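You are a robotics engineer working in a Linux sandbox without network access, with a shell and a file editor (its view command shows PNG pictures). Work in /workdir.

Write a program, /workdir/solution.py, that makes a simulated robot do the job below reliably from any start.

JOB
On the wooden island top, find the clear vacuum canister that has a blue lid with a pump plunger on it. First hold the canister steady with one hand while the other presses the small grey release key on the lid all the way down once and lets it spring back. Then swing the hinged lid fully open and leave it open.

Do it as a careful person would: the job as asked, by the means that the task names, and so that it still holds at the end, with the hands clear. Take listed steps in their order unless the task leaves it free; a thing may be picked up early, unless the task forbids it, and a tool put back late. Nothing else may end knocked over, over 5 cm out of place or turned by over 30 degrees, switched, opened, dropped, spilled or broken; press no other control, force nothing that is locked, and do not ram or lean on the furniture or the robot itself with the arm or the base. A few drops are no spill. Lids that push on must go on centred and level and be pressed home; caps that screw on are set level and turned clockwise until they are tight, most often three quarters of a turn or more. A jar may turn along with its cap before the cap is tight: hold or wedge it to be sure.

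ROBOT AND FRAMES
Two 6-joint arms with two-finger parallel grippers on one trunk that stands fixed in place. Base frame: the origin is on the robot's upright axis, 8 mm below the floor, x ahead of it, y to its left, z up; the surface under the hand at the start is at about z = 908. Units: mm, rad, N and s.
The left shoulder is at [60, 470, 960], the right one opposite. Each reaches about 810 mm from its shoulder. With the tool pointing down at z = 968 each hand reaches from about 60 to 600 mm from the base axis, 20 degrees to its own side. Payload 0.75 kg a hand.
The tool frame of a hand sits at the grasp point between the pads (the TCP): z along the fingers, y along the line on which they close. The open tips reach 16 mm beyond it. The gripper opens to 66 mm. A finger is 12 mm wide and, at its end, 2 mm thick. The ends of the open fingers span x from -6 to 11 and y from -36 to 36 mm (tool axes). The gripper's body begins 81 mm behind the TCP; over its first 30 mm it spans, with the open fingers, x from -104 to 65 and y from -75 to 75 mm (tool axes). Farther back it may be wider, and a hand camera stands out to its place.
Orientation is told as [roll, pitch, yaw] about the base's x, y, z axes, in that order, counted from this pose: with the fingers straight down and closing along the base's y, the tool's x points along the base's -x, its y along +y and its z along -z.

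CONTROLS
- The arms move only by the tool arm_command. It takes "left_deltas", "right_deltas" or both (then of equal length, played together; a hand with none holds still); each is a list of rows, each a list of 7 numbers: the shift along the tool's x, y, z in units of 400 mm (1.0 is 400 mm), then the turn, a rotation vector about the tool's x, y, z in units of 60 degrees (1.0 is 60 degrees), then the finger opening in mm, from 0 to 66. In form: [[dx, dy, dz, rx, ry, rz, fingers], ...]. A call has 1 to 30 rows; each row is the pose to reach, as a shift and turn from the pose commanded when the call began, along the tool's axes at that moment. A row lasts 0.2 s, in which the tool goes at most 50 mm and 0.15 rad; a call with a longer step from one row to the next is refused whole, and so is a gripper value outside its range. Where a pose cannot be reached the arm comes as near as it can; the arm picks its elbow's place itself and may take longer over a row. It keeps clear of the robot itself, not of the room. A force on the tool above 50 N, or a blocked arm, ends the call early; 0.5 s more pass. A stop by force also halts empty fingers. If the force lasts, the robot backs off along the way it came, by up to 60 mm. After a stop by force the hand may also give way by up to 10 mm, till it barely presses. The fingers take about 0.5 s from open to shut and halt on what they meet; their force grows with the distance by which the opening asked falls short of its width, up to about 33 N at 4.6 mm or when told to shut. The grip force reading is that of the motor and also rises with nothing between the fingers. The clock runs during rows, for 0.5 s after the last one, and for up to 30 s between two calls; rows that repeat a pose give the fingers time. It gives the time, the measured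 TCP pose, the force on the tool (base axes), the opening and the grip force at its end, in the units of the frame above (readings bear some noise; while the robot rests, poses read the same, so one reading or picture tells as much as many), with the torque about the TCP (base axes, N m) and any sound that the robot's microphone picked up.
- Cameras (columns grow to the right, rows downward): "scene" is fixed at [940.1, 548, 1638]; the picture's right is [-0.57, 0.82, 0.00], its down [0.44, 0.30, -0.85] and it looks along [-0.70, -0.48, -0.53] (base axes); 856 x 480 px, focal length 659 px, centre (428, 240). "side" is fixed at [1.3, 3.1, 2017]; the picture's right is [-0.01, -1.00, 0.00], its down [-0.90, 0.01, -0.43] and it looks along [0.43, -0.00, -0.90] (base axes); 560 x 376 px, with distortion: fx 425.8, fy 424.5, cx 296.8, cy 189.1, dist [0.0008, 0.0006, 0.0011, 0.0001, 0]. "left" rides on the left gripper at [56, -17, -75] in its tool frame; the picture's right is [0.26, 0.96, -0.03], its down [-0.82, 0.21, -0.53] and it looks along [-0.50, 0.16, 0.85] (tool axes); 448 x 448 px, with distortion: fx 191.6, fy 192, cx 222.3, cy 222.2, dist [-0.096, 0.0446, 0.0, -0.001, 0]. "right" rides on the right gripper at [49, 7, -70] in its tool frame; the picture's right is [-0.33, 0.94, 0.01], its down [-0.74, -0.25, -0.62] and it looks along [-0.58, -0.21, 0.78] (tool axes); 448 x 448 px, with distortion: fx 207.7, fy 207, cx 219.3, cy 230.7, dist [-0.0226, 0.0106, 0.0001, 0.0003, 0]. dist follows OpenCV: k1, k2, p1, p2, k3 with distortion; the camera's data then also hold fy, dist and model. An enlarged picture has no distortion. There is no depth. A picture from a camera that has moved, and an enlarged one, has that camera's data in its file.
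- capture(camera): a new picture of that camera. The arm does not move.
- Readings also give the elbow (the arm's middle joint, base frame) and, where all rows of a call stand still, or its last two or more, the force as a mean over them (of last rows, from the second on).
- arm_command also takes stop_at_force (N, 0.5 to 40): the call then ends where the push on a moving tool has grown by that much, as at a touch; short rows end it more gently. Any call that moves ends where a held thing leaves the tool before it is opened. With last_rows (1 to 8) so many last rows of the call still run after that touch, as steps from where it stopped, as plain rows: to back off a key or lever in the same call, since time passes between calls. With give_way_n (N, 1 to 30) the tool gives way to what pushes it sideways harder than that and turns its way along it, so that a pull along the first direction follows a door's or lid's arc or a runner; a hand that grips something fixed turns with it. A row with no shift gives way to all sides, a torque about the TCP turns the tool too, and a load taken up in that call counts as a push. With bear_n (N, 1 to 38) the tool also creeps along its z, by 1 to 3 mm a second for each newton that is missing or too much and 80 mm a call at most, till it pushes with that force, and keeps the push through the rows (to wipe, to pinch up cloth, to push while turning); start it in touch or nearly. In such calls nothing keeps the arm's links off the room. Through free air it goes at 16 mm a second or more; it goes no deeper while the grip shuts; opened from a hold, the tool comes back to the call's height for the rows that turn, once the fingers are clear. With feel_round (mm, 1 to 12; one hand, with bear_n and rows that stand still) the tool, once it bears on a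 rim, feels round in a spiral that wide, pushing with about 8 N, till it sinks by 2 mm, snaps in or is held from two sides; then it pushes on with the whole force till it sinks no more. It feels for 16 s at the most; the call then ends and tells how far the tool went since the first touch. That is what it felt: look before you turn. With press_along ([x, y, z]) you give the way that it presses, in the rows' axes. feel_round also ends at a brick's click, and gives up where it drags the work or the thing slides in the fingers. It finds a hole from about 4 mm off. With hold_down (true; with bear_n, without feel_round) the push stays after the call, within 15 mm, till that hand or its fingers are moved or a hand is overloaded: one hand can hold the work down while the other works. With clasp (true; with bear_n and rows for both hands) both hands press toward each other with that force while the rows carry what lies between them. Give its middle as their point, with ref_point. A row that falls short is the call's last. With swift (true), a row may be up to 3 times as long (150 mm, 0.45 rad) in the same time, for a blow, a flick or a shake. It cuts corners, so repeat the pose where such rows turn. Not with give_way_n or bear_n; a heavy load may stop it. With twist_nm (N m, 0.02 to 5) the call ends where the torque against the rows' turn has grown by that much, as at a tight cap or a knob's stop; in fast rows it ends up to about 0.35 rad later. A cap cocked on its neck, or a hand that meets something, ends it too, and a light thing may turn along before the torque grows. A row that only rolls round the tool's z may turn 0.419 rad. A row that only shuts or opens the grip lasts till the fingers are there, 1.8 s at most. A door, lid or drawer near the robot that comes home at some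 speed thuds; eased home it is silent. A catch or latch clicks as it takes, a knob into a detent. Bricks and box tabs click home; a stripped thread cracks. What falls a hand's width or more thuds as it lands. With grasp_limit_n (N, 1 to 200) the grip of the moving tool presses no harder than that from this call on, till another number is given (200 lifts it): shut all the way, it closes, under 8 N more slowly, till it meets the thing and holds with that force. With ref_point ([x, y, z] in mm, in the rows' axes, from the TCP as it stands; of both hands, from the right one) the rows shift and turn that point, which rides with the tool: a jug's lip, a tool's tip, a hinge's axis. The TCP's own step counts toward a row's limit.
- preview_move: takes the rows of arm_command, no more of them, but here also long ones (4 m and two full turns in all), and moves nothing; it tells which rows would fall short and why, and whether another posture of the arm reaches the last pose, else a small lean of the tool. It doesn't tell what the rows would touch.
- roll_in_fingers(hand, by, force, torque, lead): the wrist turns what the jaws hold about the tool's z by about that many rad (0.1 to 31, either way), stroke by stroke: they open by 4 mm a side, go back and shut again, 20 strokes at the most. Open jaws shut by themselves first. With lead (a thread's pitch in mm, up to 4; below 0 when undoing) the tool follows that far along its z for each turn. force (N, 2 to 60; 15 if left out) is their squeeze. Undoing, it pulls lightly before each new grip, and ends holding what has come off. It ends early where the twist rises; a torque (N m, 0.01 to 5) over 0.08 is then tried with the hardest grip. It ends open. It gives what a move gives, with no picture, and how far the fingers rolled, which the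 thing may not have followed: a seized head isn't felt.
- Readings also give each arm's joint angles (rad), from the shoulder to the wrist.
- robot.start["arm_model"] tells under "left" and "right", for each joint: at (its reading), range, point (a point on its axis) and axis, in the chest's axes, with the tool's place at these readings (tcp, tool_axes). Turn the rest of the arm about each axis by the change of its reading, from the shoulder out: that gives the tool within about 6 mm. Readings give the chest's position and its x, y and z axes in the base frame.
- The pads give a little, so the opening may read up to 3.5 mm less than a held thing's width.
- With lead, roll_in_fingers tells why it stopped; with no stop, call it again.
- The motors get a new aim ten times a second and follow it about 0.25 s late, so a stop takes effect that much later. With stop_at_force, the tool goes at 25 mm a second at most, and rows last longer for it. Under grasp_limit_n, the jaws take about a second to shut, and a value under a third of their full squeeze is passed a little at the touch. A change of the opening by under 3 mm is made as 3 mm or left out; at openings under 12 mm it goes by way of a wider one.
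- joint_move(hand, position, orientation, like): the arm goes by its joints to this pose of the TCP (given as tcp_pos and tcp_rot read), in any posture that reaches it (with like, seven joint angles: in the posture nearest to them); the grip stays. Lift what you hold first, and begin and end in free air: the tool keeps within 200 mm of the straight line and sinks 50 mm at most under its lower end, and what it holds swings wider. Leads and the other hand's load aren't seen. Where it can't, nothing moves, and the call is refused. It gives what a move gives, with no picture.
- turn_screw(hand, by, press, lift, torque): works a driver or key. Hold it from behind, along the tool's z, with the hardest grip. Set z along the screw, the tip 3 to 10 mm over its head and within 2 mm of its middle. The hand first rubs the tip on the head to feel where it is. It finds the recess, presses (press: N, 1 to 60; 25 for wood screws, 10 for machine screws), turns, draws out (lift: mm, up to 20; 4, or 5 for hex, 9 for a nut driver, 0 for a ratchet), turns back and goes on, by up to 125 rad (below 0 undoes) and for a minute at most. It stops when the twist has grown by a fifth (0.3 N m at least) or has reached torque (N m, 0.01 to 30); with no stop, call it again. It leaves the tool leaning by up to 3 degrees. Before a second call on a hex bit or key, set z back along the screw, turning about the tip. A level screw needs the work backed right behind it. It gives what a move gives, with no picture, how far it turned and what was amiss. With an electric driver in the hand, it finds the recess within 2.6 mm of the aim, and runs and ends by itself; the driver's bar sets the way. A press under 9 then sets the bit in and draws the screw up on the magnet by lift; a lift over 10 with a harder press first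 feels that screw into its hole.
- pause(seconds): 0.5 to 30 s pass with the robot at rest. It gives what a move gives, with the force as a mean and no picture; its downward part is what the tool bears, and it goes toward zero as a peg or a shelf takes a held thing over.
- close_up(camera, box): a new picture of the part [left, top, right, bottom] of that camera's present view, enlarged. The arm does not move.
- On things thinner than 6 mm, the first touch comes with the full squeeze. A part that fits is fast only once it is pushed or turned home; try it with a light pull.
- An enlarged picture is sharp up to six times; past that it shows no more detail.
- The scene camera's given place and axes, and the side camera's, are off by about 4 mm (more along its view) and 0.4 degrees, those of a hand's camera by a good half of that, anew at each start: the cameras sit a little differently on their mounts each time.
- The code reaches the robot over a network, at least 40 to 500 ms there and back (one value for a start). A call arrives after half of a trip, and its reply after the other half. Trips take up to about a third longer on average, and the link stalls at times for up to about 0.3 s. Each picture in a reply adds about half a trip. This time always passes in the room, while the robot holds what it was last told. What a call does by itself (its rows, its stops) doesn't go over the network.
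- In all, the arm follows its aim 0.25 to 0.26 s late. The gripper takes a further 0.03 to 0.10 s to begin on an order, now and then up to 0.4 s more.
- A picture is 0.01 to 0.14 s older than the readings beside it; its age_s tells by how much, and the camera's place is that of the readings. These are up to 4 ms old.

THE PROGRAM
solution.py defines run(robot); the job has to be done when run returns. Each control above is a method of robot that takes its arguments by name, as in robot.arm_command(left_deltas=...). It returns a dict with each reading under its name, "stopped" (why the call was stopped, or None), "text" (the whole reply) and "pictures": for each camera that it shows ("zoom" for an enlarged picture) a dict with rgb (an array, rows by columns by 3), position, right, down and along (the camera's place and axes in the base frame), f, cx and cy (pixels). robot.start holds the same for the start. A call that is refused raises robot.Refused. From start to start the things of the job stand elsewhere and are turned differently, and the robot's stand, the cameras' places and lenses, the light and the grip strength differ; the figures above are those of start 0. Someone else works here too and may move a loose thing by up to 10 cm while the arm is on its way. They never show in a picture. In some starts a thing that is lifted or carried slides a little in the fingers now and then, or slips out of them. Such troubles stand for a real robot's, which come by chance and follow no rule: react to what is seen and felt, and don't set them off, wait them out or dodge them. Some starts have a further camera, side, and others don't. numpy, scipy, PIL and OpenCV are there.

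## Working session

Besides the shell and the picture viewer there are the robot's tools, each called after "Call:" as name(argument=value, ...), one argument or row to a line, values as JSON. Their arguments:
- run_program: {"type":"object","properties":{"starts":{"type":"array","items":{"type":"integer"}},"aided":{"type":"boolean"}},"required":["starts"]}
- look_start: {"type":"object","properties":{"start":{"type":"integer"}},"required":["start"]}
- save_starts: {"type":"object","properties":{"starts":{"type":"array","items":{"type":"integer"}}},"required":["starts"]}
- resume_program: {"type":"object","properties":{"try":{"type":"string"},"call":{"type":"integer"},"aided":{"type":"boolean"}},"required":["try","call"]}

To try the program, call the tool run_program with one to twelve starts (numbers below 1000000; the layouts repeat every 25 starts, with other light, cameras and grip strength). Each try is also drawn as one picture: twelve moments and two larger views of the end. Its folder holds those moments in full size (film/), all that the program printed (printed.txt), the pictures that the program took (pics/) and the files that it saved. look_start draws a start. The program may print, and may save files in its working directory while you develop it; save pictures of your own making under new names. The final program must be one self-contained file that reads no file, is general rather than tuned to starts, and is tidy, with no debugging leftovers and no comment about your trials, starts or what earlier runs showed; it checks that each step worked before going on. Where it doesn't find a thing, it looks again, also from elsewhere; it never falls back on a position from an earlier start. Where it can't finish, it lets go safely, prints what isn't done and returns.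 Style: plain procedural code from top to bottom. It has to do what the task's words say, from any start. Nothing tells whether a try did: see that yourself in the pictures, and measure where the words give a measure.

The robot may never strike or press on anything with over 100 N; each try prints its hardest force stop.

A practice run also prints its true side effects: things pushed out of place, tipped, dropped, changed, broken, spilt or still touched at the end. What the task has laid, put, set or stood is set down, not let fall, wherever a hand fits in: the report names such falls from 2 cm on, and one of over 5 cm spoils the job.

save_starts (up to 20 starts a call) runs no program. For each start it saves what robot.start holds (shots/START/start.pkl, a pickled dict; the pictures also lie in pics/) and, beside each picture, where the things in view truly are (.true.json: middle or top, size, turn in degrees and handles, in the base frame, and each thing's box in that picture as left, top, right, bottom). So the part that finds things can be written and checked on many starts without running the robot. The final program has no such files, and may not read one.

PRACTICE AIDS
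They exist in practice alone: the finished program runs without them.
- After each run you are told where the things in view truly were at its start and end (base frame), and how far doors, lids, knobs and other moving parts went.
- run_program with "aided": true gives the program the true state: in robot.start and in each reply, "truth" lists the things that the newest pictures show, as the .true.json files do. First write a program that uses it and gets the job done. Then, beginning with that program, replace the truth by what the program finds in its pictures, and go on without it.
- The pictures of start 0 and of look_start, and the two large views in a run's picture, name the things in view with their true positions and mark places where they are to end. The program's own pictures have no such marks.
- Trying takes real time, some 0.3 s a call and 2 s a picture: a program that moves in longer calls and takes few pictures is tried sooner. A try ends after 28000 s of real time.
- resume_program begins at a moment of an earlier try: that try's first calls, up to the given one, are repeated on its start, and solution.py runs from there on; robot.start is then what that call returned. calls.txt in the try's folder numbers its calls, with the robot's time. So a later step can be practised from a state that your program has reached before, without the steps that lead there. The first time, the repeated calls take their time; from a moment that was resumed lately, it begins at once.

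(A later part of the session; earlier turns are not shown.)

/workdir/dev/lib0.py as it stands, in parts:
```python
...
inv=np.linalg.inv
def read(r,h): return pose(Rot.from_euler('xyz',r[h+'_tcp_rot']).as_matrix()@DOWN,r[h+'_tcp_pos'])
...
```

View /workdir/pics/h.png

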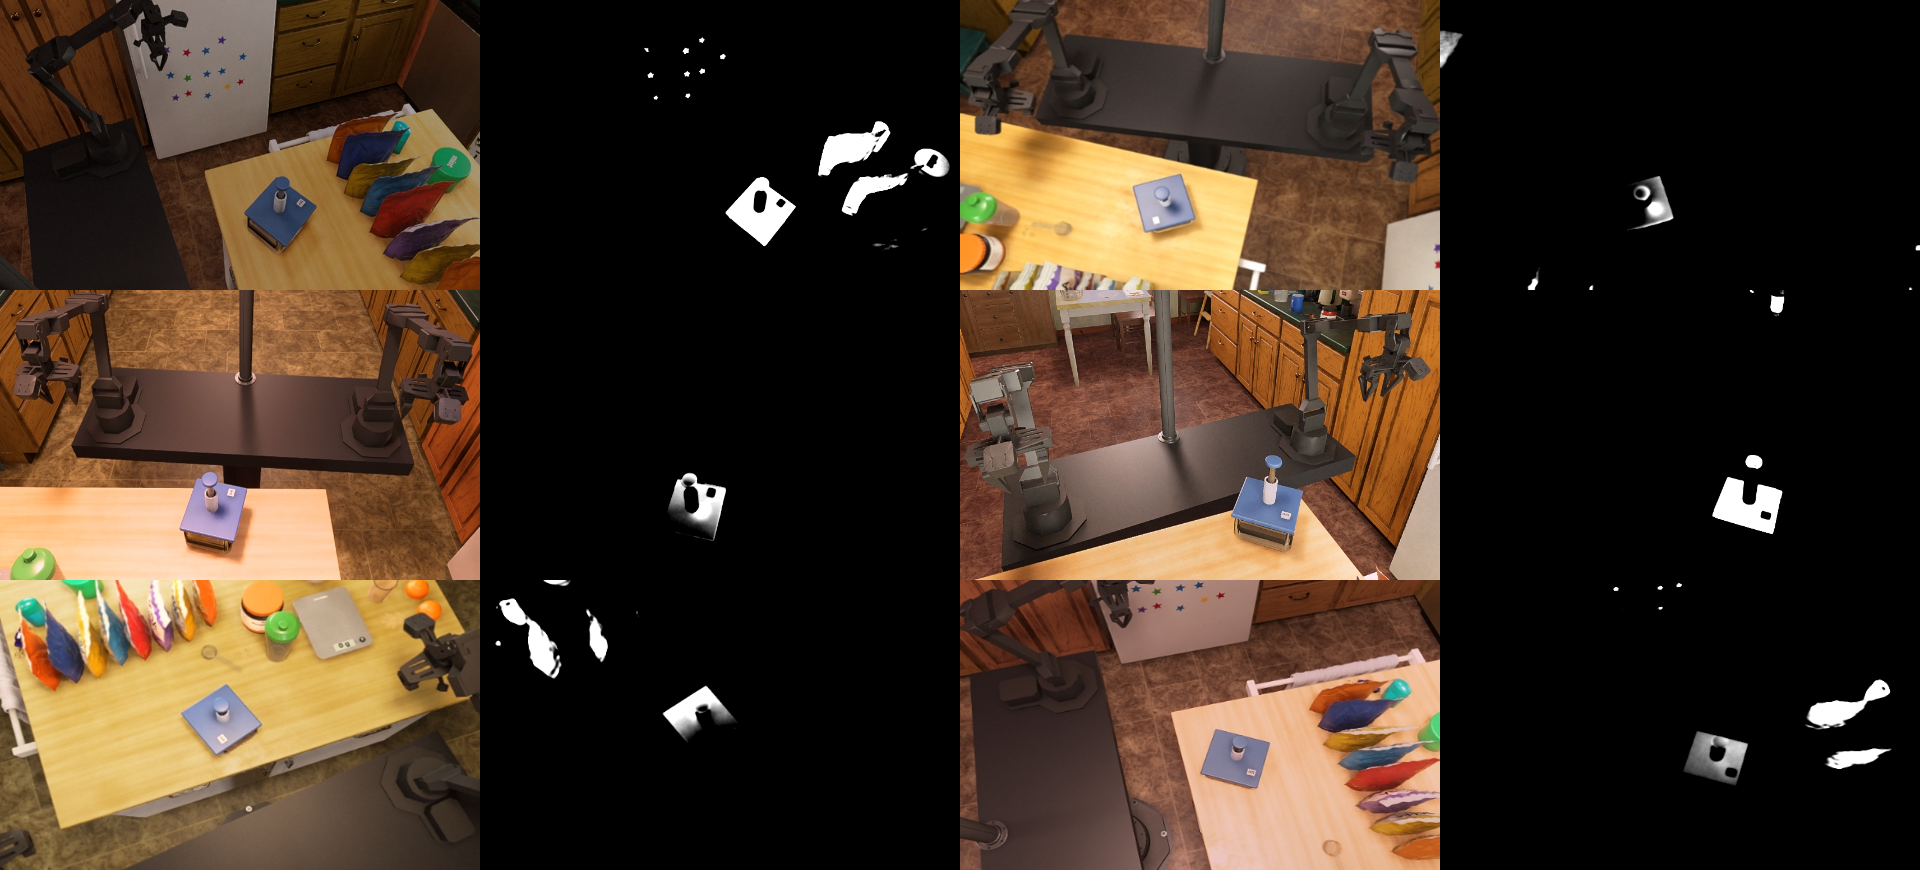

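```bash
cd /workdir; cat > dev/main.py <<'E'
"""Hold the vacuum canister, press its release key once, then swing its lid fully open.

Lengths are in mm, angles in degrees and poses are 4 x 4 matrices. The canister's frame sits
under its middle on the table: x along the hinge, y toward the hinge, z up.
"""
from itertools import product

import cv2
import numpy as np
from numpy.linalg import inv, norm
from scipy.spatial.transform import Rotation

HANDS = ('left', 'right')
UPPER_ARM, FOREARM, WRIST_TO_TCP = 305.8, 300, 199.7
FINGERS_DOWN = np.diag([-1., 1., -1.])
TIP_X, TIP_Z, TIP_HALF_WIDTH = 3.5, 16, 5

TABLE_ABOUT = 905
LID_BOTTOM, LID_TOP, WALL_Y, LIP_Y = 80, 92, -65, -79
HINGE_AT = (0, 66.5, 86)
KEY_TOP = (50, -40, 97.5)
FULLY_OPEN = 100

HOLD_OPENING, LIFT_OPENING = 56, 60
OTHER, BLUE, HIDDEN = 0, 1, 2


# ---------------------------------------------------------------- geometry

def pose(rotation, position):
    matrix = np.eye(4)
    matrix[:3, :3], matrix[:3, 3] = rotation, position
    return matrix


def shift(x, y, z):
    return pose(np.eye(3), (x, y, z))


def turn(axes, angles):
    return pose(Rotation.from_euler(axes, angles, degrees=True).as_matrix(), 0)


def apply(matrix, points):
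    return np.asarray(points, float) @ matrix[:3, :3].T + matrix[:3, 3]


def turn_between(a, b):
    return Rotation.from_matrix(a[:3, :3].T @ b[:3, :3]).as_rotvec(degrees=True)


def swung(angle):
    """The lid's pose in the canister's frame when it is open by this angle."""
    return shift(*HINGE_AT) @ turn('x', -angle) @ inv(shift(*HINGE_AT))


def lattice(xs, ys, zs):
    return np.array(list(product(xs, ys, zs)), float)


def drum(radius, heights):
    return np.array([[radius * np.cos(a), radius * np.sin(a), z] for a in np.arange(24) * np.pi / 12 for z in heights])


def rounded(points, radius):
    ball = lattice(*[np.linspace(-1, 1, 5)] * 3)
    ball = ball[np.abs(ball).max(1) == 1]
    return (points[:, None] + radius * ball / norm(ball, axis=1, keepdims=True)).reshape(-1, 3)


LID_PARTS = {
    'plate': (rounded(lattice((-71, 71), (-75, 61), (84, 88)), 4), BLUE),
    'key': (lattice((39, 61), (-49, -31), (93, 97.3)), OTHER),
    'barrel': (drum(15.7, (92, 152)), OTHER),
    'rod': (drum(8, (152, 200)), HIDDEN),
    'knob': (np.vstack([drum(19, (202.5, 207.5)), drum(17, (200, 210))]), BLUE),
}

# Finger roots, rail, the two camera housings and the wrist, in the tool frame.
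HAND_BODY = np.vstack([
    lattice((-27, 0, 31), np.linspace(-54, 54, 7), (-50,)),
    lattice((-26, -4, 18), np.linspace(-75, 75, 9), (-72, -97)),
    lattice((45, 66), (-26, 0, 26), (-66, -90)),
    lattice((-110, -85, -60), (-22, 0, 22), (-95, -135)),
    lattice((-35, -8, 20), (-26, 0, 26), np.linspace(-110, -210, 5)),
])


# ---------------------------------------------------------------- pictures

def prepare(picture):
    """The picture as an ideal pinhole view, with maps of its absolute and relative blueness."""
    view = dict(picture)
    rgb = picture['rgb']
    view['seen'] = np.ones(rgb.shape[:2], np.uint8)
    if picture.get('dist') is not None:
        f, cx, cy = picture['f'], picture['cx'], picture['cy']
        lens = np.array([[f, 0, cx], [0, picture.get('fy', f), cy], [0, 0, 1]])
        ideal = np.array([[f, 0, cx], [0, f, cy], [0, 0, 1]])
        maps = cv2.initUndistortRectifyMap(lens, np.float64(picture['dist']), None, ideal, rgb.shape[1::-1], cv2.CV_32F)
        rgb = cv2.remap(rgb, *maps, cv2.INTER_LINEAR, borderMode=cv2.BORDER_REPLICATE)
        view['seen'] = cv2.remap(view['seen'], *maps, cv2.INTER_NEAREST)
    red, green, blue = cv2.split(cv2.GaussianBlur(np.float32(rgb), (0, 0), 0.8))
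    view['rgb'] = rgb
    view['tint'] = blue - 0.7 * red - 0.3 * green
    view['hue'] = view['tint'] / (blue + 25)
    return view


def blue_mask(view, level):
    return np.clip((view['hue'] - float(level)) / 0.08 + 0.5, 0, 1)


def project(view, points):
    rays = np.asarray(points) - view['position']
    depth = np.maximum(rays @ view['along'], 3)
    return np.stack([view['cx'] + view['f'] * (rays @ view['right']) / depth,
                     view['cy'] + view['f'] * (rays @ view['down']) / depth], -1)


def sample(image, pixels, how=cv2.INTER_LINEAR, outside=0):
    grid = np.float32(pixels).reshape(len(pixels), -1, 2)
    return cv2.remap(image, grid, None, how, borderValue=outside).reshape(pixels.shape[:-1])


def paint(image, pixels, value):
    cv2.fillPoly(image, [np.int32(np.clip(pixels, -8000, 8000) * 8)], value, shift=3)


def outline(eye, cloud, spacing=2.5):
    """Evenly spaced points round the silhouette of a convex cloud."""
    rays = cloud - eye
    axes = np.linalg.svd(rays.mean(0)[None])[2]
    flat = rays @ axes[1:].T / np.maximum(np.abs(rays @ axes[0]), 1)[:, None]
    ring = cloud[cv2.convexHull(np.float32(flat * 1000), returnPoints=False)[:, 0]]
    ring = np.vstack([ring, ring[0]])
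    along = np.r_[0, np.cumsum(norm(np.diff(ring, axis=0), axis=1))]
    stops = np.arange(0, along[-1], spacing)
    return np.column_stack([np.interp(stops, along, column) for column in ring.T])


def hide_fingers(view, tool, opening):
    """Mark the part of a hand's own picture that its fingers cover."""
    inner = opening / 2
    blade = np.vstack([lattice((-4, 10), (inner - 2, inner + 4), (18,)),
                       lattice((-25, 25), (inner, inner + 26), (-38,))])
    root = lattice((-27, 33), (inner, inner + 28), (-38, -62))
    for side, cloud in product((-1, 1), (blade, root)):
        paint(view['seen'], project(view, outline(view['position'], apply(tool, cloud * [1, side, 1]))), 0)


def expect(view, lid):
    """How the lid would look at this pose: where it is blue, and points and outward normals on that area's border."""
    eye = apply(inv(lid), view['position'])
    names = sorted(LID_PARTS, key=lambda name: -norm(LID_PARTS[name][0].mean(0) - eye))
    names.remove('plate')
    names.insert(0 if eye[2] > LID_TOP else len(names), 'plate')
    labels = np.zeros(view['seen'].shape, np.uint8)
    points, normals = [], []
    for name in names:
        cloud, label = LID_PARTS[name]
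        ring = outline(eye, cloud, 3 if name == 'plate' else 2)
        pixels = project(view, apply(lid, ring))
        paint(labels, pixels, label)
        tangent = np.roll(pixels, -1, 0) - np.roll(pixels, 1, 0)
        points.append(ring)
        normals.append(tangent[:, ::-1] * [1, -1] / (norm(tangent, axis=1, keepdims=True) + 1e-9))
    labels[view['seen'] == 0] = HIDDEN
    points, normals = np.vstack(points), np.vstack(normals)
    pixels = project(view, apply(lid, points))
    before, after = (sample(labels, pixels + d * normals, cv2.INTER_NEAREST, HIDDEN).astype(int) for d in (-2, 2))
    border = before + after == BLUE
    return labels == BLUE, points[border], (normals * (before - after)[:, None])[border]


def border_offsets(view, image, least_drop, pixels, normals, reach):
    """How far along each normal the blue really ends, and whether it does so clearly."""
    half = max(2, reach // 3)
    steps = np.arange(-reach - half, reach + half + 1)
    lines = pixels[:, None] + steps[None, :, None] * normals[:, None]
    drop = cv2.filter2D(sample(image, lines), -1, np.r_[np.ones(half), 0, -np.ones(half)][None] / half)
    drop *= cv2.erode(sample(view['seen'], lines, cv2.INTER_NEAREST), np.ones((1, 2 * half + 1)))
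    drop = drop[:, half:-half]
    best = np.argmax(drop[:, 1:-1] * (1 - 0.4 * (steps[half + 1:-half - 1] / reach) ** 2), 1) + 1
    low, top, high = (drop[np.arange(len(best)), best + d] for d in (-1, 0, 1))
    fraction = np.clip((high - low) / np.maximum(2 * (2 * top - low - high), 1e-6), -1, 1)
    return best - reach + fraction, (top > least_drop) & (low > 0) & (high > 0)


def nudge(centre, amounts):
    return centre @ pose(Rotation.from_rotvec(amounts[3:], degrees=True).as_matrix(), amounts[:3]) @ inv(centre)


def fit_lid(view, guess, centre, spread):
    """Shift and turn the guess about a centre, by about the spread, till its blue borders lie on the picture's.

    Gives the pose and the share of the borders that match.
    """
    area, points, _ = expect(view, guess)
    if len(points) < 40:
        return guess, 0
    blue = blue_mask(view, np.clip(0.45 * np.percentile(view['hue'][area], 65) - 0.02, 0, 0.2))
    amounts = np.zeros(6)
    for reach in (40, 30, 20, 14, 9, 6, 4, 4, 4):
        lid = nudge(centre, amounts) @ guess
        area, points, normals = expect(view, lid)
        if len(points) < 40:
            return guess, 0
        pixels = project(view, apply(lid, points))
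        image, least_drop = (blue, 0.3) if reach > 6 else (view['tint'], 6)
        offsets, clear = border_offsets(view, image, least_drop, pixels, normals, reach)
        moved = [project(view, apply(nudge(centre, amounts + d) @ guess, points)) for d in np.eye(6) * 0.01]
        slopes = ((moved - pixels) * normals).sum(2).T / 0.01
        firmness = (0.8 * reach / np.array(spread)) ** 2
        step = np.zeros(6)
        for width in np.geomspace(reach, reach / 6, 8):
            weighted = slopes.T * clear / (1 + ((offsets - slopes @ step) / width) ** 2) ** 2
            step = np.linalg.solve(weighted @ slopes + np.diag(firmness), weighted @ offsets - firmness * amounts)
        amounts += step
    slack = np.clip(view['f'] / norm(apply(lid, points) - view['position'], axis=1), 1.3, 3)
    matching = np.mean(clear & (np.abs(offsets - slopes @ step) < slack))
    return nudge(centre, amounts) @ guess, matching * min(1, blue[area].mean() / 0.7)


def blue_squares(view):
    """The likeliest poses of a lid-sized blue square over the work top."""
    cell = 5
    grid = np.stack(np.meshgrid(np.arange(150, 850, cell), np.arange(-550, 550, cell), [TABLE_ABOUT + LID_TOP]), -1)
    grid = grid[:, :, 0]
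    plan = sample((blue_mask(view, 0) + blue_mask(view, 0.14)) * view['seen'] / 2, project(view, grid))
    across, ahead = np.mgrid[-135:136:cell, -135:136:cell]
    yaws = np.arange(0, 90, 7.5)
    matches = []
    for c, s in zip(np.cos(np.radians(yaws)), np.sin(np.radians(yaws))):
        size = np.maximum(np.abs(c * ahead + s * across), np.abs(c * across - s * ahead))
        inside, around = size < 73, (size > 78) & (size < 98)
        matches.append(cv2.filter2D(plan, -1, inside / inside.sum() - around / around.sum()))
    match, yaw = np.max(matches, 0), yaws[np.argmax(matches, 0)]
    squares = []
    while len(squares) < 3 and match.max() > 0.25:
        best = np.unravel_index(match.argmax(), match.shape)
        squares.append(shift(*grid[best][:2], TABLE_ABOUT) @ turn('z', yaw[best]))
        match[norm(grid - grid[best], axis=2) < 120] = 0
    return squares


# ---------------------------------------------------------------- looking

def look(rig, camera):
    view = prepare(rig['robot'].capture(camera=camera)['pictures'][camera])
    if camera in HANDS:
        hide_fingers(view, reading(rig, camera), rig['now'][camera + '_opening'])
    return view


def look_closely(rig, camera, point, radius):
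    """An enlarged view from a fixed camera of what lies round a point."""
    whole = rig['robot'].start['pictures'][camera]
    size = np.array(whole['rgb'].shape[1::-1])
    half = np.minimum(whole['f'] * radius / norm(point - whole['position']) * size / size[1], size / 2)
    middle = np.clip(project(whole, point), half, size - half)
    box = [int(edge) for edge in (*(middle - half), *(middle + half))]
    return prepare(rig['robot'].close_up(camera=camera, box=box)['pictures']['zoom'])


def search(rig, camera):
    """The shut canister's pose as one camera sees it, and how well it matches."""
    whole = look(rig, camera)
    best = (None, 0)
    for square in blue_squares(whole):
        if camera in HANDS:
            view, spread = whole, (30, 30, 30, 5, 5, 10)
        else:
            view, spread = look_closely(rig, camera, apply(square, (0, 0, 115)), 140), (20, 20, 20, 0.4, 0.4, 10)
        fits = [fit_lid(view, square @ turn('z', quarter) @ shift(0, 7, 0), square @ shift(0, 0, LID_TOP), spread)
                for quarter in (0, 90, 180, 270)]
        best = max(fits + [best], key=lambda fit: fit[1])
        if best[1] > 0.6:
            break
    return best


def upright(lid):
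    """The pose of the canister standing level under a lid, and the lid's opening angle."""
    canister = shift(*apply(lid, HINGE_AT)) @ turn('z', np.degrees(np.arctan2(lid[1, 0], lid[0, 0])))
    return canister @ inv(shift(*HINGE_AT)), -turn_between(canister, lid)[0]


def spot(rig, cameras):
    """The shut canister's pose from whichever of these cameras sees it best, or None."""
    lid, match = max((search(rig, camera) for camera in cameras), key=lambda fit: fit[1])
    return upright(lid)[0] if match > 0.6 else None


def sight(rig, hand, lid):
    """Learn from a hand's own picture of the lid how far the hand truly is from its reading."""
    seen, match = fit_lid(look(rig, hand), reading(rig, hand) @ inv(actual(rig, hand)) @ lid,
                          reading(rig, hand), (8, 8, 8, 4, 4, 4))
    if match > 0.5:
        rig['error'][hand] = inv(reading(rig, hand)) @ lid @ inv(seen) @ reading(rig, hand)
    return match > 0.5


def measure_lid(rig, canister, angles):
    """The canister's pose and the lid's angle by the fixed cameras, trying these angles first; None if unclear."""
    fits = []
    for camera in rig['fixed']:
        view = look_closely(rig, camera, apply(canister, (0, 60, 130)), 190)
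        fits += [fit_lid(view, canister @ swung(angle), canister @ shift(*HINGE_AT), (15, 15, 10, 15, 0.4, 6))
                 for angle in angles]
    lid, match = max(fits, key=lambda fit: fit[1])
    return upright(lid) if match > 0.5 else None


# ---------------------------------------------------------------- arm kinematics

def forearm_frame(waist, radius, height):
    """The forearm's frame at the wrist, seen from the shoulder, with the elbow up."""
    span = np.hypot(radius, height)
    spread = np.arccos(np.clip((span ** 2 + FOREARM ** 2 - UPPER_ARM ** 2) / (2 * span * FOREARM), -1, 1))
    dip = np.degrees(spread - np.arctan2(height, radius))
    return turn('z', waist) @ shift(radius, 0, height) @ turn('y', 90 + dip)


def posture(rig, hand, tool):
    """Waist angle, the wrist's radius and height, forearm roll, wrist bend and tool spin for a tool pose."""
    x, y, height = apply(tool, (0, 0, -WRIST_TO_TCP)) - rig['shoulder'][hand]
    arm = np.degrees(np.arctan2(y, x)), np.hypot(x, y), height
    wrist = forearm_frame(*arm)[:3, :3].T @ tool[:3, :3]
    angles = (np.arctan2(wrist[1, 2], wrist[0, 2]), np.arccos(np.clip(wrist[2, 2], -1, 1)),
              np.arctan2(wrist[2, 1], -wrist[2, 0]))
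    return np.r_[arm, np.degrees(angles)]


def tool_at(rig, hand, joints):
    return shift(*rig['shoulder'][hand]) @ forearm_frame(*joints[:3]) @ turn('ZYZ', joints[3:]) @ shift(0, 0, WRIST_TO_TCP)


def reading(rig, hand):
    rotation = Rotation.from_euler('xyz', rig['now'][hand + '_tcp_rot']).as_matrix()
    return pose(rotation @ FINGERS_DOWN, rig['now'][hand + '_tcp_pos'])


def actual(rig, hand):
    return reading(rig, hand) @ rig['error'][hand]


# ---------------------------------------------------------------- planning

def over(value, easy, limit):
    """A cost that begins past the easy value, is 1 at the limit and soars beyond it."""
    share = max(0, (value - easy) / (limit - easy))
    return share ** 2 + 30 * max(0, share - 1)


def box_distance(points, low, high):
    outside = np.maximum(low - points, points - high)
    return norm(np.maximum(outside, 0), axis=1) + np.minimum(outside.max(1), 0)


def awkwardness(rig, hand, canister, tool, angle=0):
    """The cost of a tool pose in the canister's frame: joint limits, a straight wrist and tight spots."""
    _, radius, height, roll, bend, spin = posture(rig, hand, canister @ tool)
    body = apply(tool, HAND_BODY)
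    by_lid = apply(inv(swung(angle)), body)
    room = min(body[:, 2].min() - 8,
               box_distance(body, (-75, WALL_Y, 0), (75, 65, LID_BOTTOM)).min(),
               box_distance(by_lid, (-75, LIP_Y, LID_BOTTOM), (75, 65, LID_TOP)).min(),
               box_distance(by_lid, (-17, -17, LID_TOP), (17, 17, 210)).min())
    beyond = apply(canister, body)[:, 0].max() - canister[0, 3]
    return (over(np.hypot(radius, height), 520, 590) + over(bend, 38, 17) + over(bend, 70, 112)
            + over(abs(roll), 70, 150) + over(abs(spin), 100, 155) + over(room, 30, 12) + over(beyond, 0, 170))


def blindness(rig, hand, tool):
    """The share of the lid's landmarks that the hand's camera misses from a tool pose in the canister's frame."""
    view, mount = rig['eyes'][hand]
    marks = np.vstack([lattice((-75, 0, 75), (LIP_Y, 0, 65), (LID_TOP,)), KEY_TOP, (0, 0, 205)])
    return 1 - sample(view['seen'], project(view, apply(mount @ inv(tool), marks)), cv2.INTER_NEAREST).mean()


def stand_off(tool):
    return shift(0, 0, 45) @ tool @ shift(0, 0, -65)


def astride(slope, lean, flip, opening):
    """A tool pose with the lower fingertip at the origin, pointing along y, the jaws square to an edge along x."""
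    return (turn('x', -90 - slope) @ turn('y', lean) @ shift(0, -opening / 2, 0) @ turn('z', flip)
            @ shift(-TIP_X, 0, -TIP_Z))


def hold_poses():
    """Poses with one fingertip on the lid and the other just off the canister's wall, each with its own cost."""
    for (side, wall), along, slope, lean, flip in product(((180, 65), (90, 75), (-90, 75)), (-42, -20, 20, 42),
                                                          (35, 45, 55), range(-45, 46, 15), (0, 180)):
        height = LID_TOP - HOLD_OPENING * np.cos(np.radians(slope))
        tool = turn('z', side) @ shift(along, -wall - 7, height) @ astride(slope, lean, flip, HOLD_OPENING)
        to_key = norm(apply(tool, (0, 0, TIP_Z))[:2] - KEY_TOP[:2])
        yield over(abs(lean), 0, 60) + over(abs(slope - 50), 0, 30) + over(to_key, 100, 60), tool


def press_poses():
    """Poses with the lowest corner of the shut fingertips on the middle of the key, each with its own cost."""
    for heading, dip, spin in product(range(0, 360, 15), (45, 55, 65, 75), range(-90, 91, 30)):
        tool = turn('ZYZ', (heading, 90 + dip, spin))
        corner = TIP_X + TIP_HALF_WIDTH * np.clip(-tool[2, 0] / 0.2, -1, 1)
        yield over(dip, 75, 40), shift(*KEY_TOP) @ tool @ shift(-corner, 0, -TIP_Z)


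def ranked(rig, hand, canister, poses):
    """The poses that suit a hand best, cheapest first."""
    rough = sorted(((cost + awkwardness(rig, hand, canister, tool), tool) for cost, tool in poses), key=lambda c: c[0])
    return sorted(((cost + awkwardness(rig, hand, canister, stand_off(tool))
                    + 2 * blindness(rig, hand, stand_off(tool)) + blindness(rig, hand, shift(0, 0, 15) @ tool), tool)
                   for cost, tool in rough[:50]), key=lambda c: c[0])[:15]


def plan_hold_and_press(rig, canister):
    """Which hand holds and which presses, and their tool poses in the canister's frame."""
    plans = []
    for holder, presser in (HANDS, HANDS[::-1]):
        for (hold_cost, hold), (press_cost, press) in product(ranked(rig, holder, canister, hold_poses()),
                                                              ranked(rig, presser, canister, press_poses())):
            swept = np.vstack([apply(press, HAND_BODY), apply(stand_off(press), HAND_BODY)])
            gap = norm(swept[:, None] - apply(hold, HAND_BODY), axis=2).min()
            plans.append((hold_cost + press_cost + over(gap, 90, 50), holder, hold, presser, press))
    return min(plans, key=lambda plan: plan[0])


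def lift_pose(way, angle):
    """The tool pose in the canister's frame at which the lower finger carries the lid's lip at this angle."""
    along, slope, lean, flip, levelling, swivel = way
    share = np.clip(angle / FULLY_OPEN, 0, 1)
    tucked = (WALL_Y - LIP_Y - 1.5 - TIP_HALF_WIDTH * abs(np.sin(np.radians(lean)))) / np.cos(np.radians(slope))
    depth = np.interp(angle, (30, 70), (tucked, 26))
    slope -= levelling * share
    lip = apply(swung(angle), (along, LIP_Y, LID_BOTTOM))
    tip = lip + apply(turn('x', -max(slope, angle)), (0, depth, 0))
    return shift(*tip) @ astride(slope, lean + swivel * share, flip, LIFT_OPENING)


def plan_lift(rig, canister):
    """Which hand opens the lid, and the way it does so."""
    plans = []
    for hand, along, slope, lean, flip in product(HANDS, (-45, 0, 45), (15, 25, 35), range(-60, 61, 15), (0, 180)):
        first = lift_pose((along, slope, lean, flip, 0, 0), 0)
        cost = (over(abs(lean), 10, 65) + over(slope, 20, 40) + over(abs(along), 0, 90)
                + awkwardness(rig, hand, canister, shift(0, -15, -14) @ first))
        if cost < 10:
            cost += awkwardness(rig, hand, canister, stand_off(first)) + 3 * blindness(rig, hand, stand_off(first))
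        plans.append((cost, hand, (along, slope, lean, flip)))
    whole = []
    for (cost, hand, way), levelling, swivel in product(sorted(plans)[:30], (-15, 0, 15), (-20, 0, 20)):
        way = (*way, levelling, swivel)
        swing = max(awkwardness(rig, hand, canister, lift_pose(way, angle), angle) for angle in (25, 50, 75, 106))
        whole.append((cost + 2 * swing + over(abs(swivel) + abs(levelling), 0, 70), hand, way))
    return min(whole)


# ---------------------------------------------------------------- moving

def send(rig, hand, steps, **options):
    """One arm call. The steps are poses relative to the tool's present one."""
    rows = [[*map(float, step[:3, 3] / 400), *map(float, turn_between(np.eye(4), step) / 60), rig['opening'][hand]]
            for step in steps]
    rig['now'] = rig['robot'].arm_command(**{hand + '_deltas': rows}, **options)


def follow(rig, hand, waypoints, stride=30):
    """Take the tool through true poses, in straight lines."""
    path = [reading(rig, hand)]
    for waypoint in waypoints:
        start, goal = path[-1], waypoint @ inv(rig['error'][hand])
        travel, twist = goal[:3, 3] - start[:3, 3], turn_between(start, goal)
        count = int(max(norm(travel) / stride, norm(twist) / 7.5)) + 1
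        path += [pose(start[:3, :3] @ Rotation.from_rotvec(twist * share, degrees=True).as_matrix(),
                      start[:3, 3] + travel * share) for share in np.arange(1, count + 1) / count]
    for first in range(0, len(path) - 1, 30):
        send(rig, hand, [inv(path[first]) @ step for step in path[first + 1:first + 31]])


def settle(rig, hand, goal, tolerance=2):
    """Go to a true pose and correct for the soft joints till the tool is there."""
    for _ in range(6):
        if norm(goal[:3, 3] - actual(rig, hand)[:3, 3]) < tolerance:
            break
        follow(rig, hand, [goal], stride=15)


def swing_arm(rig, hand, goal):
    """Go to a far pose joint by joint, turning at the waist while the arm is drawn in and high."""
    start, end = posture(rig, hand, actual(rig, hand)), posture(rig, hand, goal)
    inner, outer = sorted((start, end), key=lambda joints: joints[1])
    corner = np.r_[outer[0], 0.75 * inner[1:3] + 0.25 * outer[1:3], (inner[3:] + outer[3:]) / 2]
    legs = np.vstack([np.linspace(start, corner, 7)[1:], np.linspace(corner, end, 7)[1:]])
    follow(rig, hand, [tool_at(rig, hand, joints) for joints in legs], stride=40)


def sink(rig, hand, depth):
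    """Lower the tool's command by this much; gives how far the tool really went down."""
    before = reading(rig, hand)
    send(rig, hand, [inv(before) @ shift(0, 0, -depth * share) @ before for share in (0.5, 1)])
    return before[2, 3] - reading(rig, hand)[2, 3]


def come_near(rig, hand, canister, tool, near):
    """Bring a hand to a pose near the canister, correcting it by its own camera on the way."""
    swing_arm(rig, hand, canister @ stand_off(tool))
    settle(rig, hand, canister @ stand_off(tool), 8)
    for _ in range(2):
        if not sight(rig, hand, canister):
            return False
        settle(rig, hand, canister @ near)
    return True


def go_home(rig, hand):
    swing_arm(rig, hand, rig['home'][hand] @ rig['error'][hand])


# ---------------------------------------------------------------- the job

def take_hold(rig, hand, canister, tool):
    rig['opening'][hand] = HOLD_OPENING
    come_near(rig, hand, canister, tool, shift(0, 0, 12) @ tool)
    pressed = 0
    for _ in range(20):
        lag = 4 - sink(rig, hand, 4)
        if (inv(canister) @ actual(rig, hand))[2, 3] < tool[2, 3] + 5:
            pressed += lag
        if pressed > 10:
            break
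    rig['opening'][hand] = 0
    send(rig, hand, [np.eye(4)] * 8, grasp_limit_n=9)


def press_key(rig, hand, canister, tool):
    rig['opening'][hand] = 0
    come_near(rig, hand, canister, tool, shift(0, 0, 18) @ tool)
    settle(rig, hand, canister @ shift(0, 0, 6) @ tool)
    for _ in range(12):
        sink(rig, hand, 3)
        if 'click' in rig['now']['text']:
            break
    sink(rig, hand, 5)
    sink(rig, hand, -50)
    settle(rig, hand, canister @ stand_off(tool), 15)
    go_home(rig, hand)


def let_go(rig, hand):
    rig['opening'][hand] = 66
    send(rig, hand, [np.eye(4)] * 3, grasp_limit_n=200)
    sink(rig, hand, -50)
    follow(rig, hand, [stand_off(actual(rig, hand))])
    go_home(rig, hand)


def open_lid(rig, hand, canister, way):
    rig['opening'][hand] = LIFT_OPENING
    first = lift_pose(way, 0)
    come_near(rig, hand, canister, first, shift(0, -30, -5) @ first)
    settle(rig, hand, canister @ shift(0, -8, -14) @ first)
    settle(rig, hand, canister @ shift(0, 0, -8) @ first, 1.5)
    for angle in range(0, FULLY_OPEN + 5, 4):
        follow(rig, hand, [canister @ lift_pose(way, angle)], stride=8)
    settle(rig, hand, canister @ lift_pose(way, 85), 10)
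    follow(rig, hand, [stand_off(actual(rig, hand))])
    go_home(rig, hand)


def set_up(robot):
    """What the program keeps track of: the newest readings, and each hand's aim, error and fixed data."""
    start = robot.start
    rig = {'robot': robot, 'now': start,
           'fixed': [camera for camera in ('scene', 'side') if camera in start['pictures']],
           'opening': {hand: 66 for hand in HANDS}, 'error': {hand: np.eye(4) for hand in HANDS},
           'shoulder': {'left': np.array([60, 470, 960]), 'right': np.array([60, -470, 960])}, 'home': {}, 'eyes': {}}
    for hand in HANDS:
        rig['home'][hand] = reading(rig, hand)
        view = prepare(start['pictures'][hand])
        hide_fingers(view, reading(rig, hand), 30)
        rig['eyes'][hand] = view, reading(rig, hand)
    return rig


def run(robot):
    rig = set_up(robot)
    canister = spot(rig, rig['fixed'])
    _, holder, hold, presser, press = plan_hold_and_press(rig, canister)
    take_hold(rig, holder, canister, hold)
    press_key(rig, presser, canister, press)
    let_go(rig, holder)
    canister = spot(rig, rig['fixed'])
    _, lifter, way = plan_lift(rig, canister)
    open_lid(rig, lifter, canister, way)
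    print(measure_lid(rig, canister, (100, 85, 60, 30, 0))[1])
E
cat > dev/tplan.py <<'E'
import json,pickle,time,types,sys
exec(open('dev/main.py').read())
np.set_printoptions(suppress=True,linewidth=200)
I=lambda a:np.round(a).astype(int)
for i in range(25):
    s=pickle.load(open(f'shots/{i}/start.pkl','rb'))
    c=[t for t in json.load(open(f'shots/{i}/pics/000_side.true.json'))['things'] if t['name']=='vacuum canister'][0]
    rig=set_up(types.SimpleNamespace(start=s));C=shift(*(np.array(c['centre'])-[0,0,40]))@turn('z',c['yaw'])
    t=time.time();cost,ho,H,pr,P=plan_hold_and_press(rig,C);t1=time.time();cl,li,way=plan_lift(rig,C)
    d=lambda h,T:(lambda q:I([np.hypot(*q[1:3]),*q[3:],-np.degrees(np.arcsin(T[2,2]))]))(posture(rig,h,C@T))
    print(i,c['yaw'],round(cost,1),ho[0],I(H[:2,3]),d(ho,H),'P',d(pr,P),'| L',round(cl,1),li[0],way,d(li,lift_pose(way,0)),d(li,lift_pose(way,104)),round(t1-t,1),round(time.time()-t1,1))
E
python3 dev/tplan.py
```

```text
0 -157.0 2.0 r [47 63] [485  50  35  -3  38] P [473  -4  45   6  55] | L 1.8 l (45, 25, -45, 180, 15, 0) [369 102  43 -15  17] [533  86  43   6   7] 1.0 0.4
1 -169.0 1.7 r [43 69] [399  71  46 -22  34] P [524   7  50 -12  55] | L 2.7 l (45, 15, 0, 0, 15, 0) [ 408 -110   38   36   15] [ 545 -104   28   16    0] 1.1 0.4
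2 -121.0 2.5 l [-68 -47] [490 -44  51  18  45] P [532 -11  38  16  45] | L 1.8 r (45, 25, -45, 0, 15, 0) [507 -85  48  32  17] [532 -88  37   9   7] 1.0 0.4
3 -117.0 2.2 l [-73 -47] [460 -58  44  20  38] P [522  10  51 -18  55] | L 1.4 r (45, 25, -30, 0, 15, 0) [496 -76  61  26  21] [523 -85  51   7   9] 1.0 0.4
4 -174.0 1.5 r [43 69] [476  64  38  -5  34] P [492  -8  46  14  55] | L 1.4 l (45, 25, -15, 0, 0, 0) [398 -93  32  26  24] [553 -35  34 -45  24] 1.1 0.4
5 -32.0 2.4 l [-68  21] [468 -16  37  96  52] P [531  20  40 -59  45] | L 1.9 l (-45, 25, 60, 180, 0, 0) [486  90  63 -46  12] [452  87  46 -30  12] 1.0 0.4
6 -159.0 2.2 r [47 69] [472  75  31 -21  30] P [442   9  40 -15  55] | L 1.6 l (0, 25, 0, 0, 15, 0) [376 -91  39  23  25] [501 -88  32   4  10] 1.0 0.4
7 154.0 2.4 r [17 64] [392  46  32  25  45] P [533  -4  37   5  45] | L 2.8 l (45, 25, -30, 0, 15, 0) [498 -82  41  22  21] [569 -74  33  -9   9] 1.1 0.4
8 171.0 1.8 r [17 64] [453  48  47  12  45] P [531  -2  50   3  55] | L 1.8 l (45, 15, -15, 0, 15, 0) [447 -99  47  33  14] [ 542 -103   36   15    0] 1.0 0.4
9 -29.0 2.1 l [-79  16] [430  67  32   4  35] P [489  17  48 -59  55] | L 1.4 r (-45, 25, 30, 0, 15, 0) [ 363 -101   37   17   21] [520 -86  35  -3   9] 1.0 0.4
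10 -161.0 2.0 r [47 69] [471  73  37 -22  30] P [513   6  48 -10  55] | L 2.2 l (45, 25, 0, 0, 15, 0) [424 -87  33  14  25] [555 -73  29 -14  10] 1.0 0.4
11 -55.0 2.4 l [-68 -24] [474  -7  41 102  55] P [516  38  52 -90  45] | L 1.7 l (-45, 25, 45, 180, 0, 0) [445  89  54 -41  17] [482  71  36  -7  17] 1.0 0.4
12 25.0 4.9 l [-79  47] [526  65  58 -22  30] P [559  41  65 -97  45] | L 2.0 r (-45, 25, 30, 180, 0, 0) [419  83  56 -35  21] [489  64  41   3  21] 1.0 0.4
13 11.0 3.9 l [-79  21] [490  63  58 -17  34] P [527  33  47 -80  45] | L 1.6 r (-45, 25, 15, 180, 0, 0) [415  83  48 -26  24] [537  52  42  23  24] 1.0 0.4
14 46.0 4.5 r [-68 -21] [491  15  42 -95  52] P [504 -43  60 103  45] | L 3.4 r (-45, 25, 45, 180, -15, 0) [450  91  47 -40  17] [526  34  35  20  27] 1.0 0.4
15 -25.0 2.5 l [-67  28] [ 481   -1   38 -109   52] P [504  31  43 -76  45] | L 2.3 r (-45, 15, -15, 180, 15, 0) [398 104  46 -30  14] [542 100  38 -13   0] 1.1 0.4
16 158.0 1.2 r [21 64] [516 -18  30  99  43] P [447 -33  58  67  55] | L 1.8 l (45, 35, -30, 0, 0, 0) [376 -75  50  36  30] [462 -48  40 -12  30] 1.0 0.4
17 -5.0 3.1 l [-74  21] [441  47  37   8  43] P [528  31  46 -46  45] | L 1.8 r (-45, 25, 0, 180, 15, 0) [426  82  43 -14  25] [544  78  38   8  10] 1.1 0.4
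18 13.0 30.7 r [-79 -47] [574 -24  25 -43  30] P [575 -44  81 140  45] | L 4.0 l (-45, 35, 60, 180, 0, 20) [542  72  92 -49  17] [371  92  71 -57   6] 1.1 0.4
19 -138.0 3.2 l [-67 -51] [518 -57  50  37  35] P [520  11  36 -16  45] | L 2.7 r (45, 25, -45, 0, 0, 0) [546 -77  66  28  17] [537 -70  53   8  17] 1.1 0.4
20 -50.0 1.9 l [-72  28] [456 -42  33 -45  43] P [493  11  46 -48  55] | L 1.3 l (-45, 25, 45, 180, 0, 0) [494  82  63 -36  17] [497  73  48 -12  17] 1.1 0.4
21 21.0 4.2 l [-73  47] [504  54  51 -17  38] P [535  40  58 -94  45] | L 2.0 r (-45, 25, 30, 180, 0, 0) [388  88  49 -37  21] [483  59  34  11  21] 1.0 0.4
22 -139.0 2.7 l [-72 -51] [539 -63  49  30  30] P [485 -20  48  35  55] | L 1.1 r (45, 25, -30, 0, 0, -20) [515 -71  79  30  21] [445 -81  41  22  16] 1.0 0.4
23 -159.0 2.1 r [47 69] [493  68  40 -17  30] P [516   7  50 -11  55] | L 2.4 l (0, 15, 0, 0, 15, 0) [ 429 -102   42   29   15] [557 -96  32   8   0] 1.0 0.4
24 179.0 2.0 r [43 69] [394  76  35 -20  34] P [508  11  34 -15  45] | L 2.9 l (45, 15, -15, 0, 15, 0) [ 436 -109   38   39   14] [ 550 -106   26   17    0] 1.0 0.4
```

```bash
cd /workdir; cat > dev/trace.py <<'E'


# ---- development tracing
import pickle, sys
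np.set_printoptions(suppress=True, linewidth=250)
_L = []; _V = []; _S = {}
def _log(*a): _L.append(' '.join(map(str, a)))
_send = send
def send(rig, hand, steps, **o):
    try: return _send(rig, hand, steps, **o)
    finally:
        r = rig['now']; t = {x['name']: x for x in r.get('truth') or []}; c = t.get('vacuum canister', {})
        f = sys._getframe(1); names = []
        while f and f.f_code.co_name != 'run': names.append(f.f_code.co_name); f = f.f_back
        tips = ''
        if 'can' in _S:
            w = r[hand + '_opening'] / 2
            P = apply(inv(_S['can']) @ actual(rig, hand), [[TIP_X, w, 16], [TIP_X, -w, 16]]); P = P[np.argsort(P[:, 2])]
            tips = ' '.join(str(np.round(p, 1)) for p in (P if w > 2 else P[:1]))
        ex = {k: r[k] for k in r if not any(s in k for s in ('tcp_', 'ft_force', 'mean force', 'gripper_force', 'torque', 'opening', 'joint', 'elbow', 'chest', 'clock', 'text', 'truth', 'pictures')) and r[k]}
        _log(r['clock'], hand[0], '<'.join(n[:6] for n in names[:3]), len(steps), tips, 'F', np.round(r[hand + '_ft_force']).astype(int), 'op', r[hand + '_opening'], r[hand + '_gripper_force'],
             *(['key', t.get('vacuum release key', {}).get('now'), 'lid', t.get('vacuum canister lid', {}).get('now'), c.get('centre'), c.get('yaw'), c.get('tilt')] if t else []), ex or '')
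_fit = fit_lid
def fit_lid(view, guess, centre, spread):
    out = _fit(view, guess, centre, spread)
    if _V and _V[-1]['id'] is view:
        if out[1] > _V[-1]['score']: _V[-1].update(lid=out[0], score=out[1], guess=guess, centre=centre)
    else:
        if _V: _V[-1]['id'] = None
        _V.append(dict(id=view, view={k: v for k, v in view.items() if k not in ('tint', 'hue')}, lid=out[0], score=out[1], guess=guess, centre=centre, spread=spread, line=len(_L)))
    return out
_sight = sight
def sight(rig, hand, lid, *a):
    out = _sight(rig, hand, lid, *a); E = rig['error'][hand]
    _log('  sight', hand, out, round(_V[-1]['score'], 2), 'E', np.round(reading(rig, hand)[:3, :3] @ E[:3, 3], 1), np.round(turn_between(np.eye(4), E), 1))
    return out
def _wrap(name):
    f = globals()[name]
    def g(*a, **k):
        out = f(*a, **k)
        show = lambda o: (np.round(o[:3, 3], 1), round(float(np.degrees(np.arctan2(o[1, 0], o[0, 0]))), 1)) if getattr(o, 'shape', 0) == (4, 4) else round(float(o), 2) if isinstance(o, float) else o
        _log('##', name, [show(o) for o in out] if isinstance(out, tuple) else show(out), [round(float(v['score']), 2) for v in _V[-2:]])
        if name.startswith('plan'): _S['can'] = a[1]
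        return out
    globals()[name] = g
for _n in ('spot', 'plan_hold_and_press', 'plan_lift', 'measure_lid'): _wrap(_n)
_run = run
def run(robot):
    try: _run(robot)
    finally:
        open('trace.txt', 'w').write('\n'.join(_L) + '\n')
        if _V: _V[-1]['id'] = None
        pickle.dump(_V, open('fits.pkl', 'wb'))
E
cat > dev/fits.py <<'E'
import sys,pickle
exec(open('dev/main.py').read())
def draw(view,lid,text='',size=300):
    im=view['rgb'].copy();im[view['seen']==0]=im[view['seen']==0]//4*3+np.uint8([40,40,0])
    _,pts,nor=expect(view,lid)
    if len(pts):
        px=project(view,apply(lid,pts));off,cl=border_offsets(view,view['tint'],6,px,nor,4)
        for p,o,c in zip(px,off,cl): cv2.circle(im,tuple(map(int,p*8)),8,(0,255,0) if c and abs(o)<1.5 else (255,0,0),-1,cv2.LINE_AA,3)
    h,w=im.shape[:2]
    if w>h: im=im[:,(w-h)//2:(w+h)//2]
    im=cv2.resize(im,(size,size),interpolation=cv2.INTER_AREA)
    cv2.putText(im,text,(5,size-8),0,.5,(255,255,255),1,cv2.LINE_AA)
    return im
def sheet(ims,n,path='pics/h.png'):
    ims=list(ims)
    while len(ims)%n: ims.append(ims[0]*0)
    cv2.imwrite(path,np.vstack([np.hstack(ims[i:i+n]) for i in range(0,len(ims),n)])[:,:,::-1])
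def load(d):
    V=pickle.load(open(d+'/fits.pkl','rb'))
    for e in V:
        v=prepare(dict(e['view'],dist=None));v['seen']=e['view']['seen'];e['view']=v
    return V
if __name__=='__main__':
    sheet([draw(e['view'],e['lid'],f"{d.split('start')[1]}.{i} {e['score']:.2f}") for d in sys.argv[1:] for i,e in enumerate(load(d))],6)
E
cat dev/main.py dev/trace.py > solution.py
```

```text
(no output)
```

Call:
run_program(
  starts=[8],
  aided=true,
)

```text
start 8: the program ran to its end; ended at 132 s after 98 calls; force stops 0; side effects: vacuum box lid was not taken as far as it goes; picture: runs/008_start8/film.png
truly, at the start (base frame, mm): vacuum canister middle [474.0, -54.0, 933.0], turned 171.0 degrees; vacuum release key middle [431.0, -6.0, 988.0], slid to -0.0 (shut 0.0, open 3.0); vacuum canister lid middle [475.0, -48.0, 981.0], turned to -0.0 degrees (shut 0.0, open 100.0); green shaker lid middle [694.0, -409.0, 1084.0], turned -87.0 degrees; green shaker bottle middle [694.0, -409.0, 975.0], turned -87.0 degrees
truly, at the end (base frame, mm): vacuum canister middle [471.0, -59.0, 933.0], turned 171.0 degrees; vacuum release key middle [428.0, -12.0, 988.0], slid to -0.0 (shut 0.0, open 3.0); vacuum canister lid middle [472.0, -53.0, 981.0], turned to -0.0 degrees (shut 0.0, open 100.0); green shaker lid middle [694.0, -409.0, 1084.0], turned -87.0 degrees; green shaker bottle middle [694.0, -409.0, 975.0], turned -87.0 degrees
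truly, parts that move: vacuum release key slides from 0 (shut) to 3 (open) mm: -0 at the start, -0 to 2.4 on the way, -0 at the end; vacuum canister lid turns from 0 (shut) to 100 (open) degrees: -0 at the start, -0 to 0.1 on the way, -0 at the end; vacuum pump plunger slides from 0 (shut) to 40 (open) mm: -0 at the start, -0 to -0 on the way, -0 at the end; island left drawer slides from 0 (shut) to 300 (open) mm: 0 at the start, 0 to 0 on the way, 0 at the end
-0.22885351224783257
```

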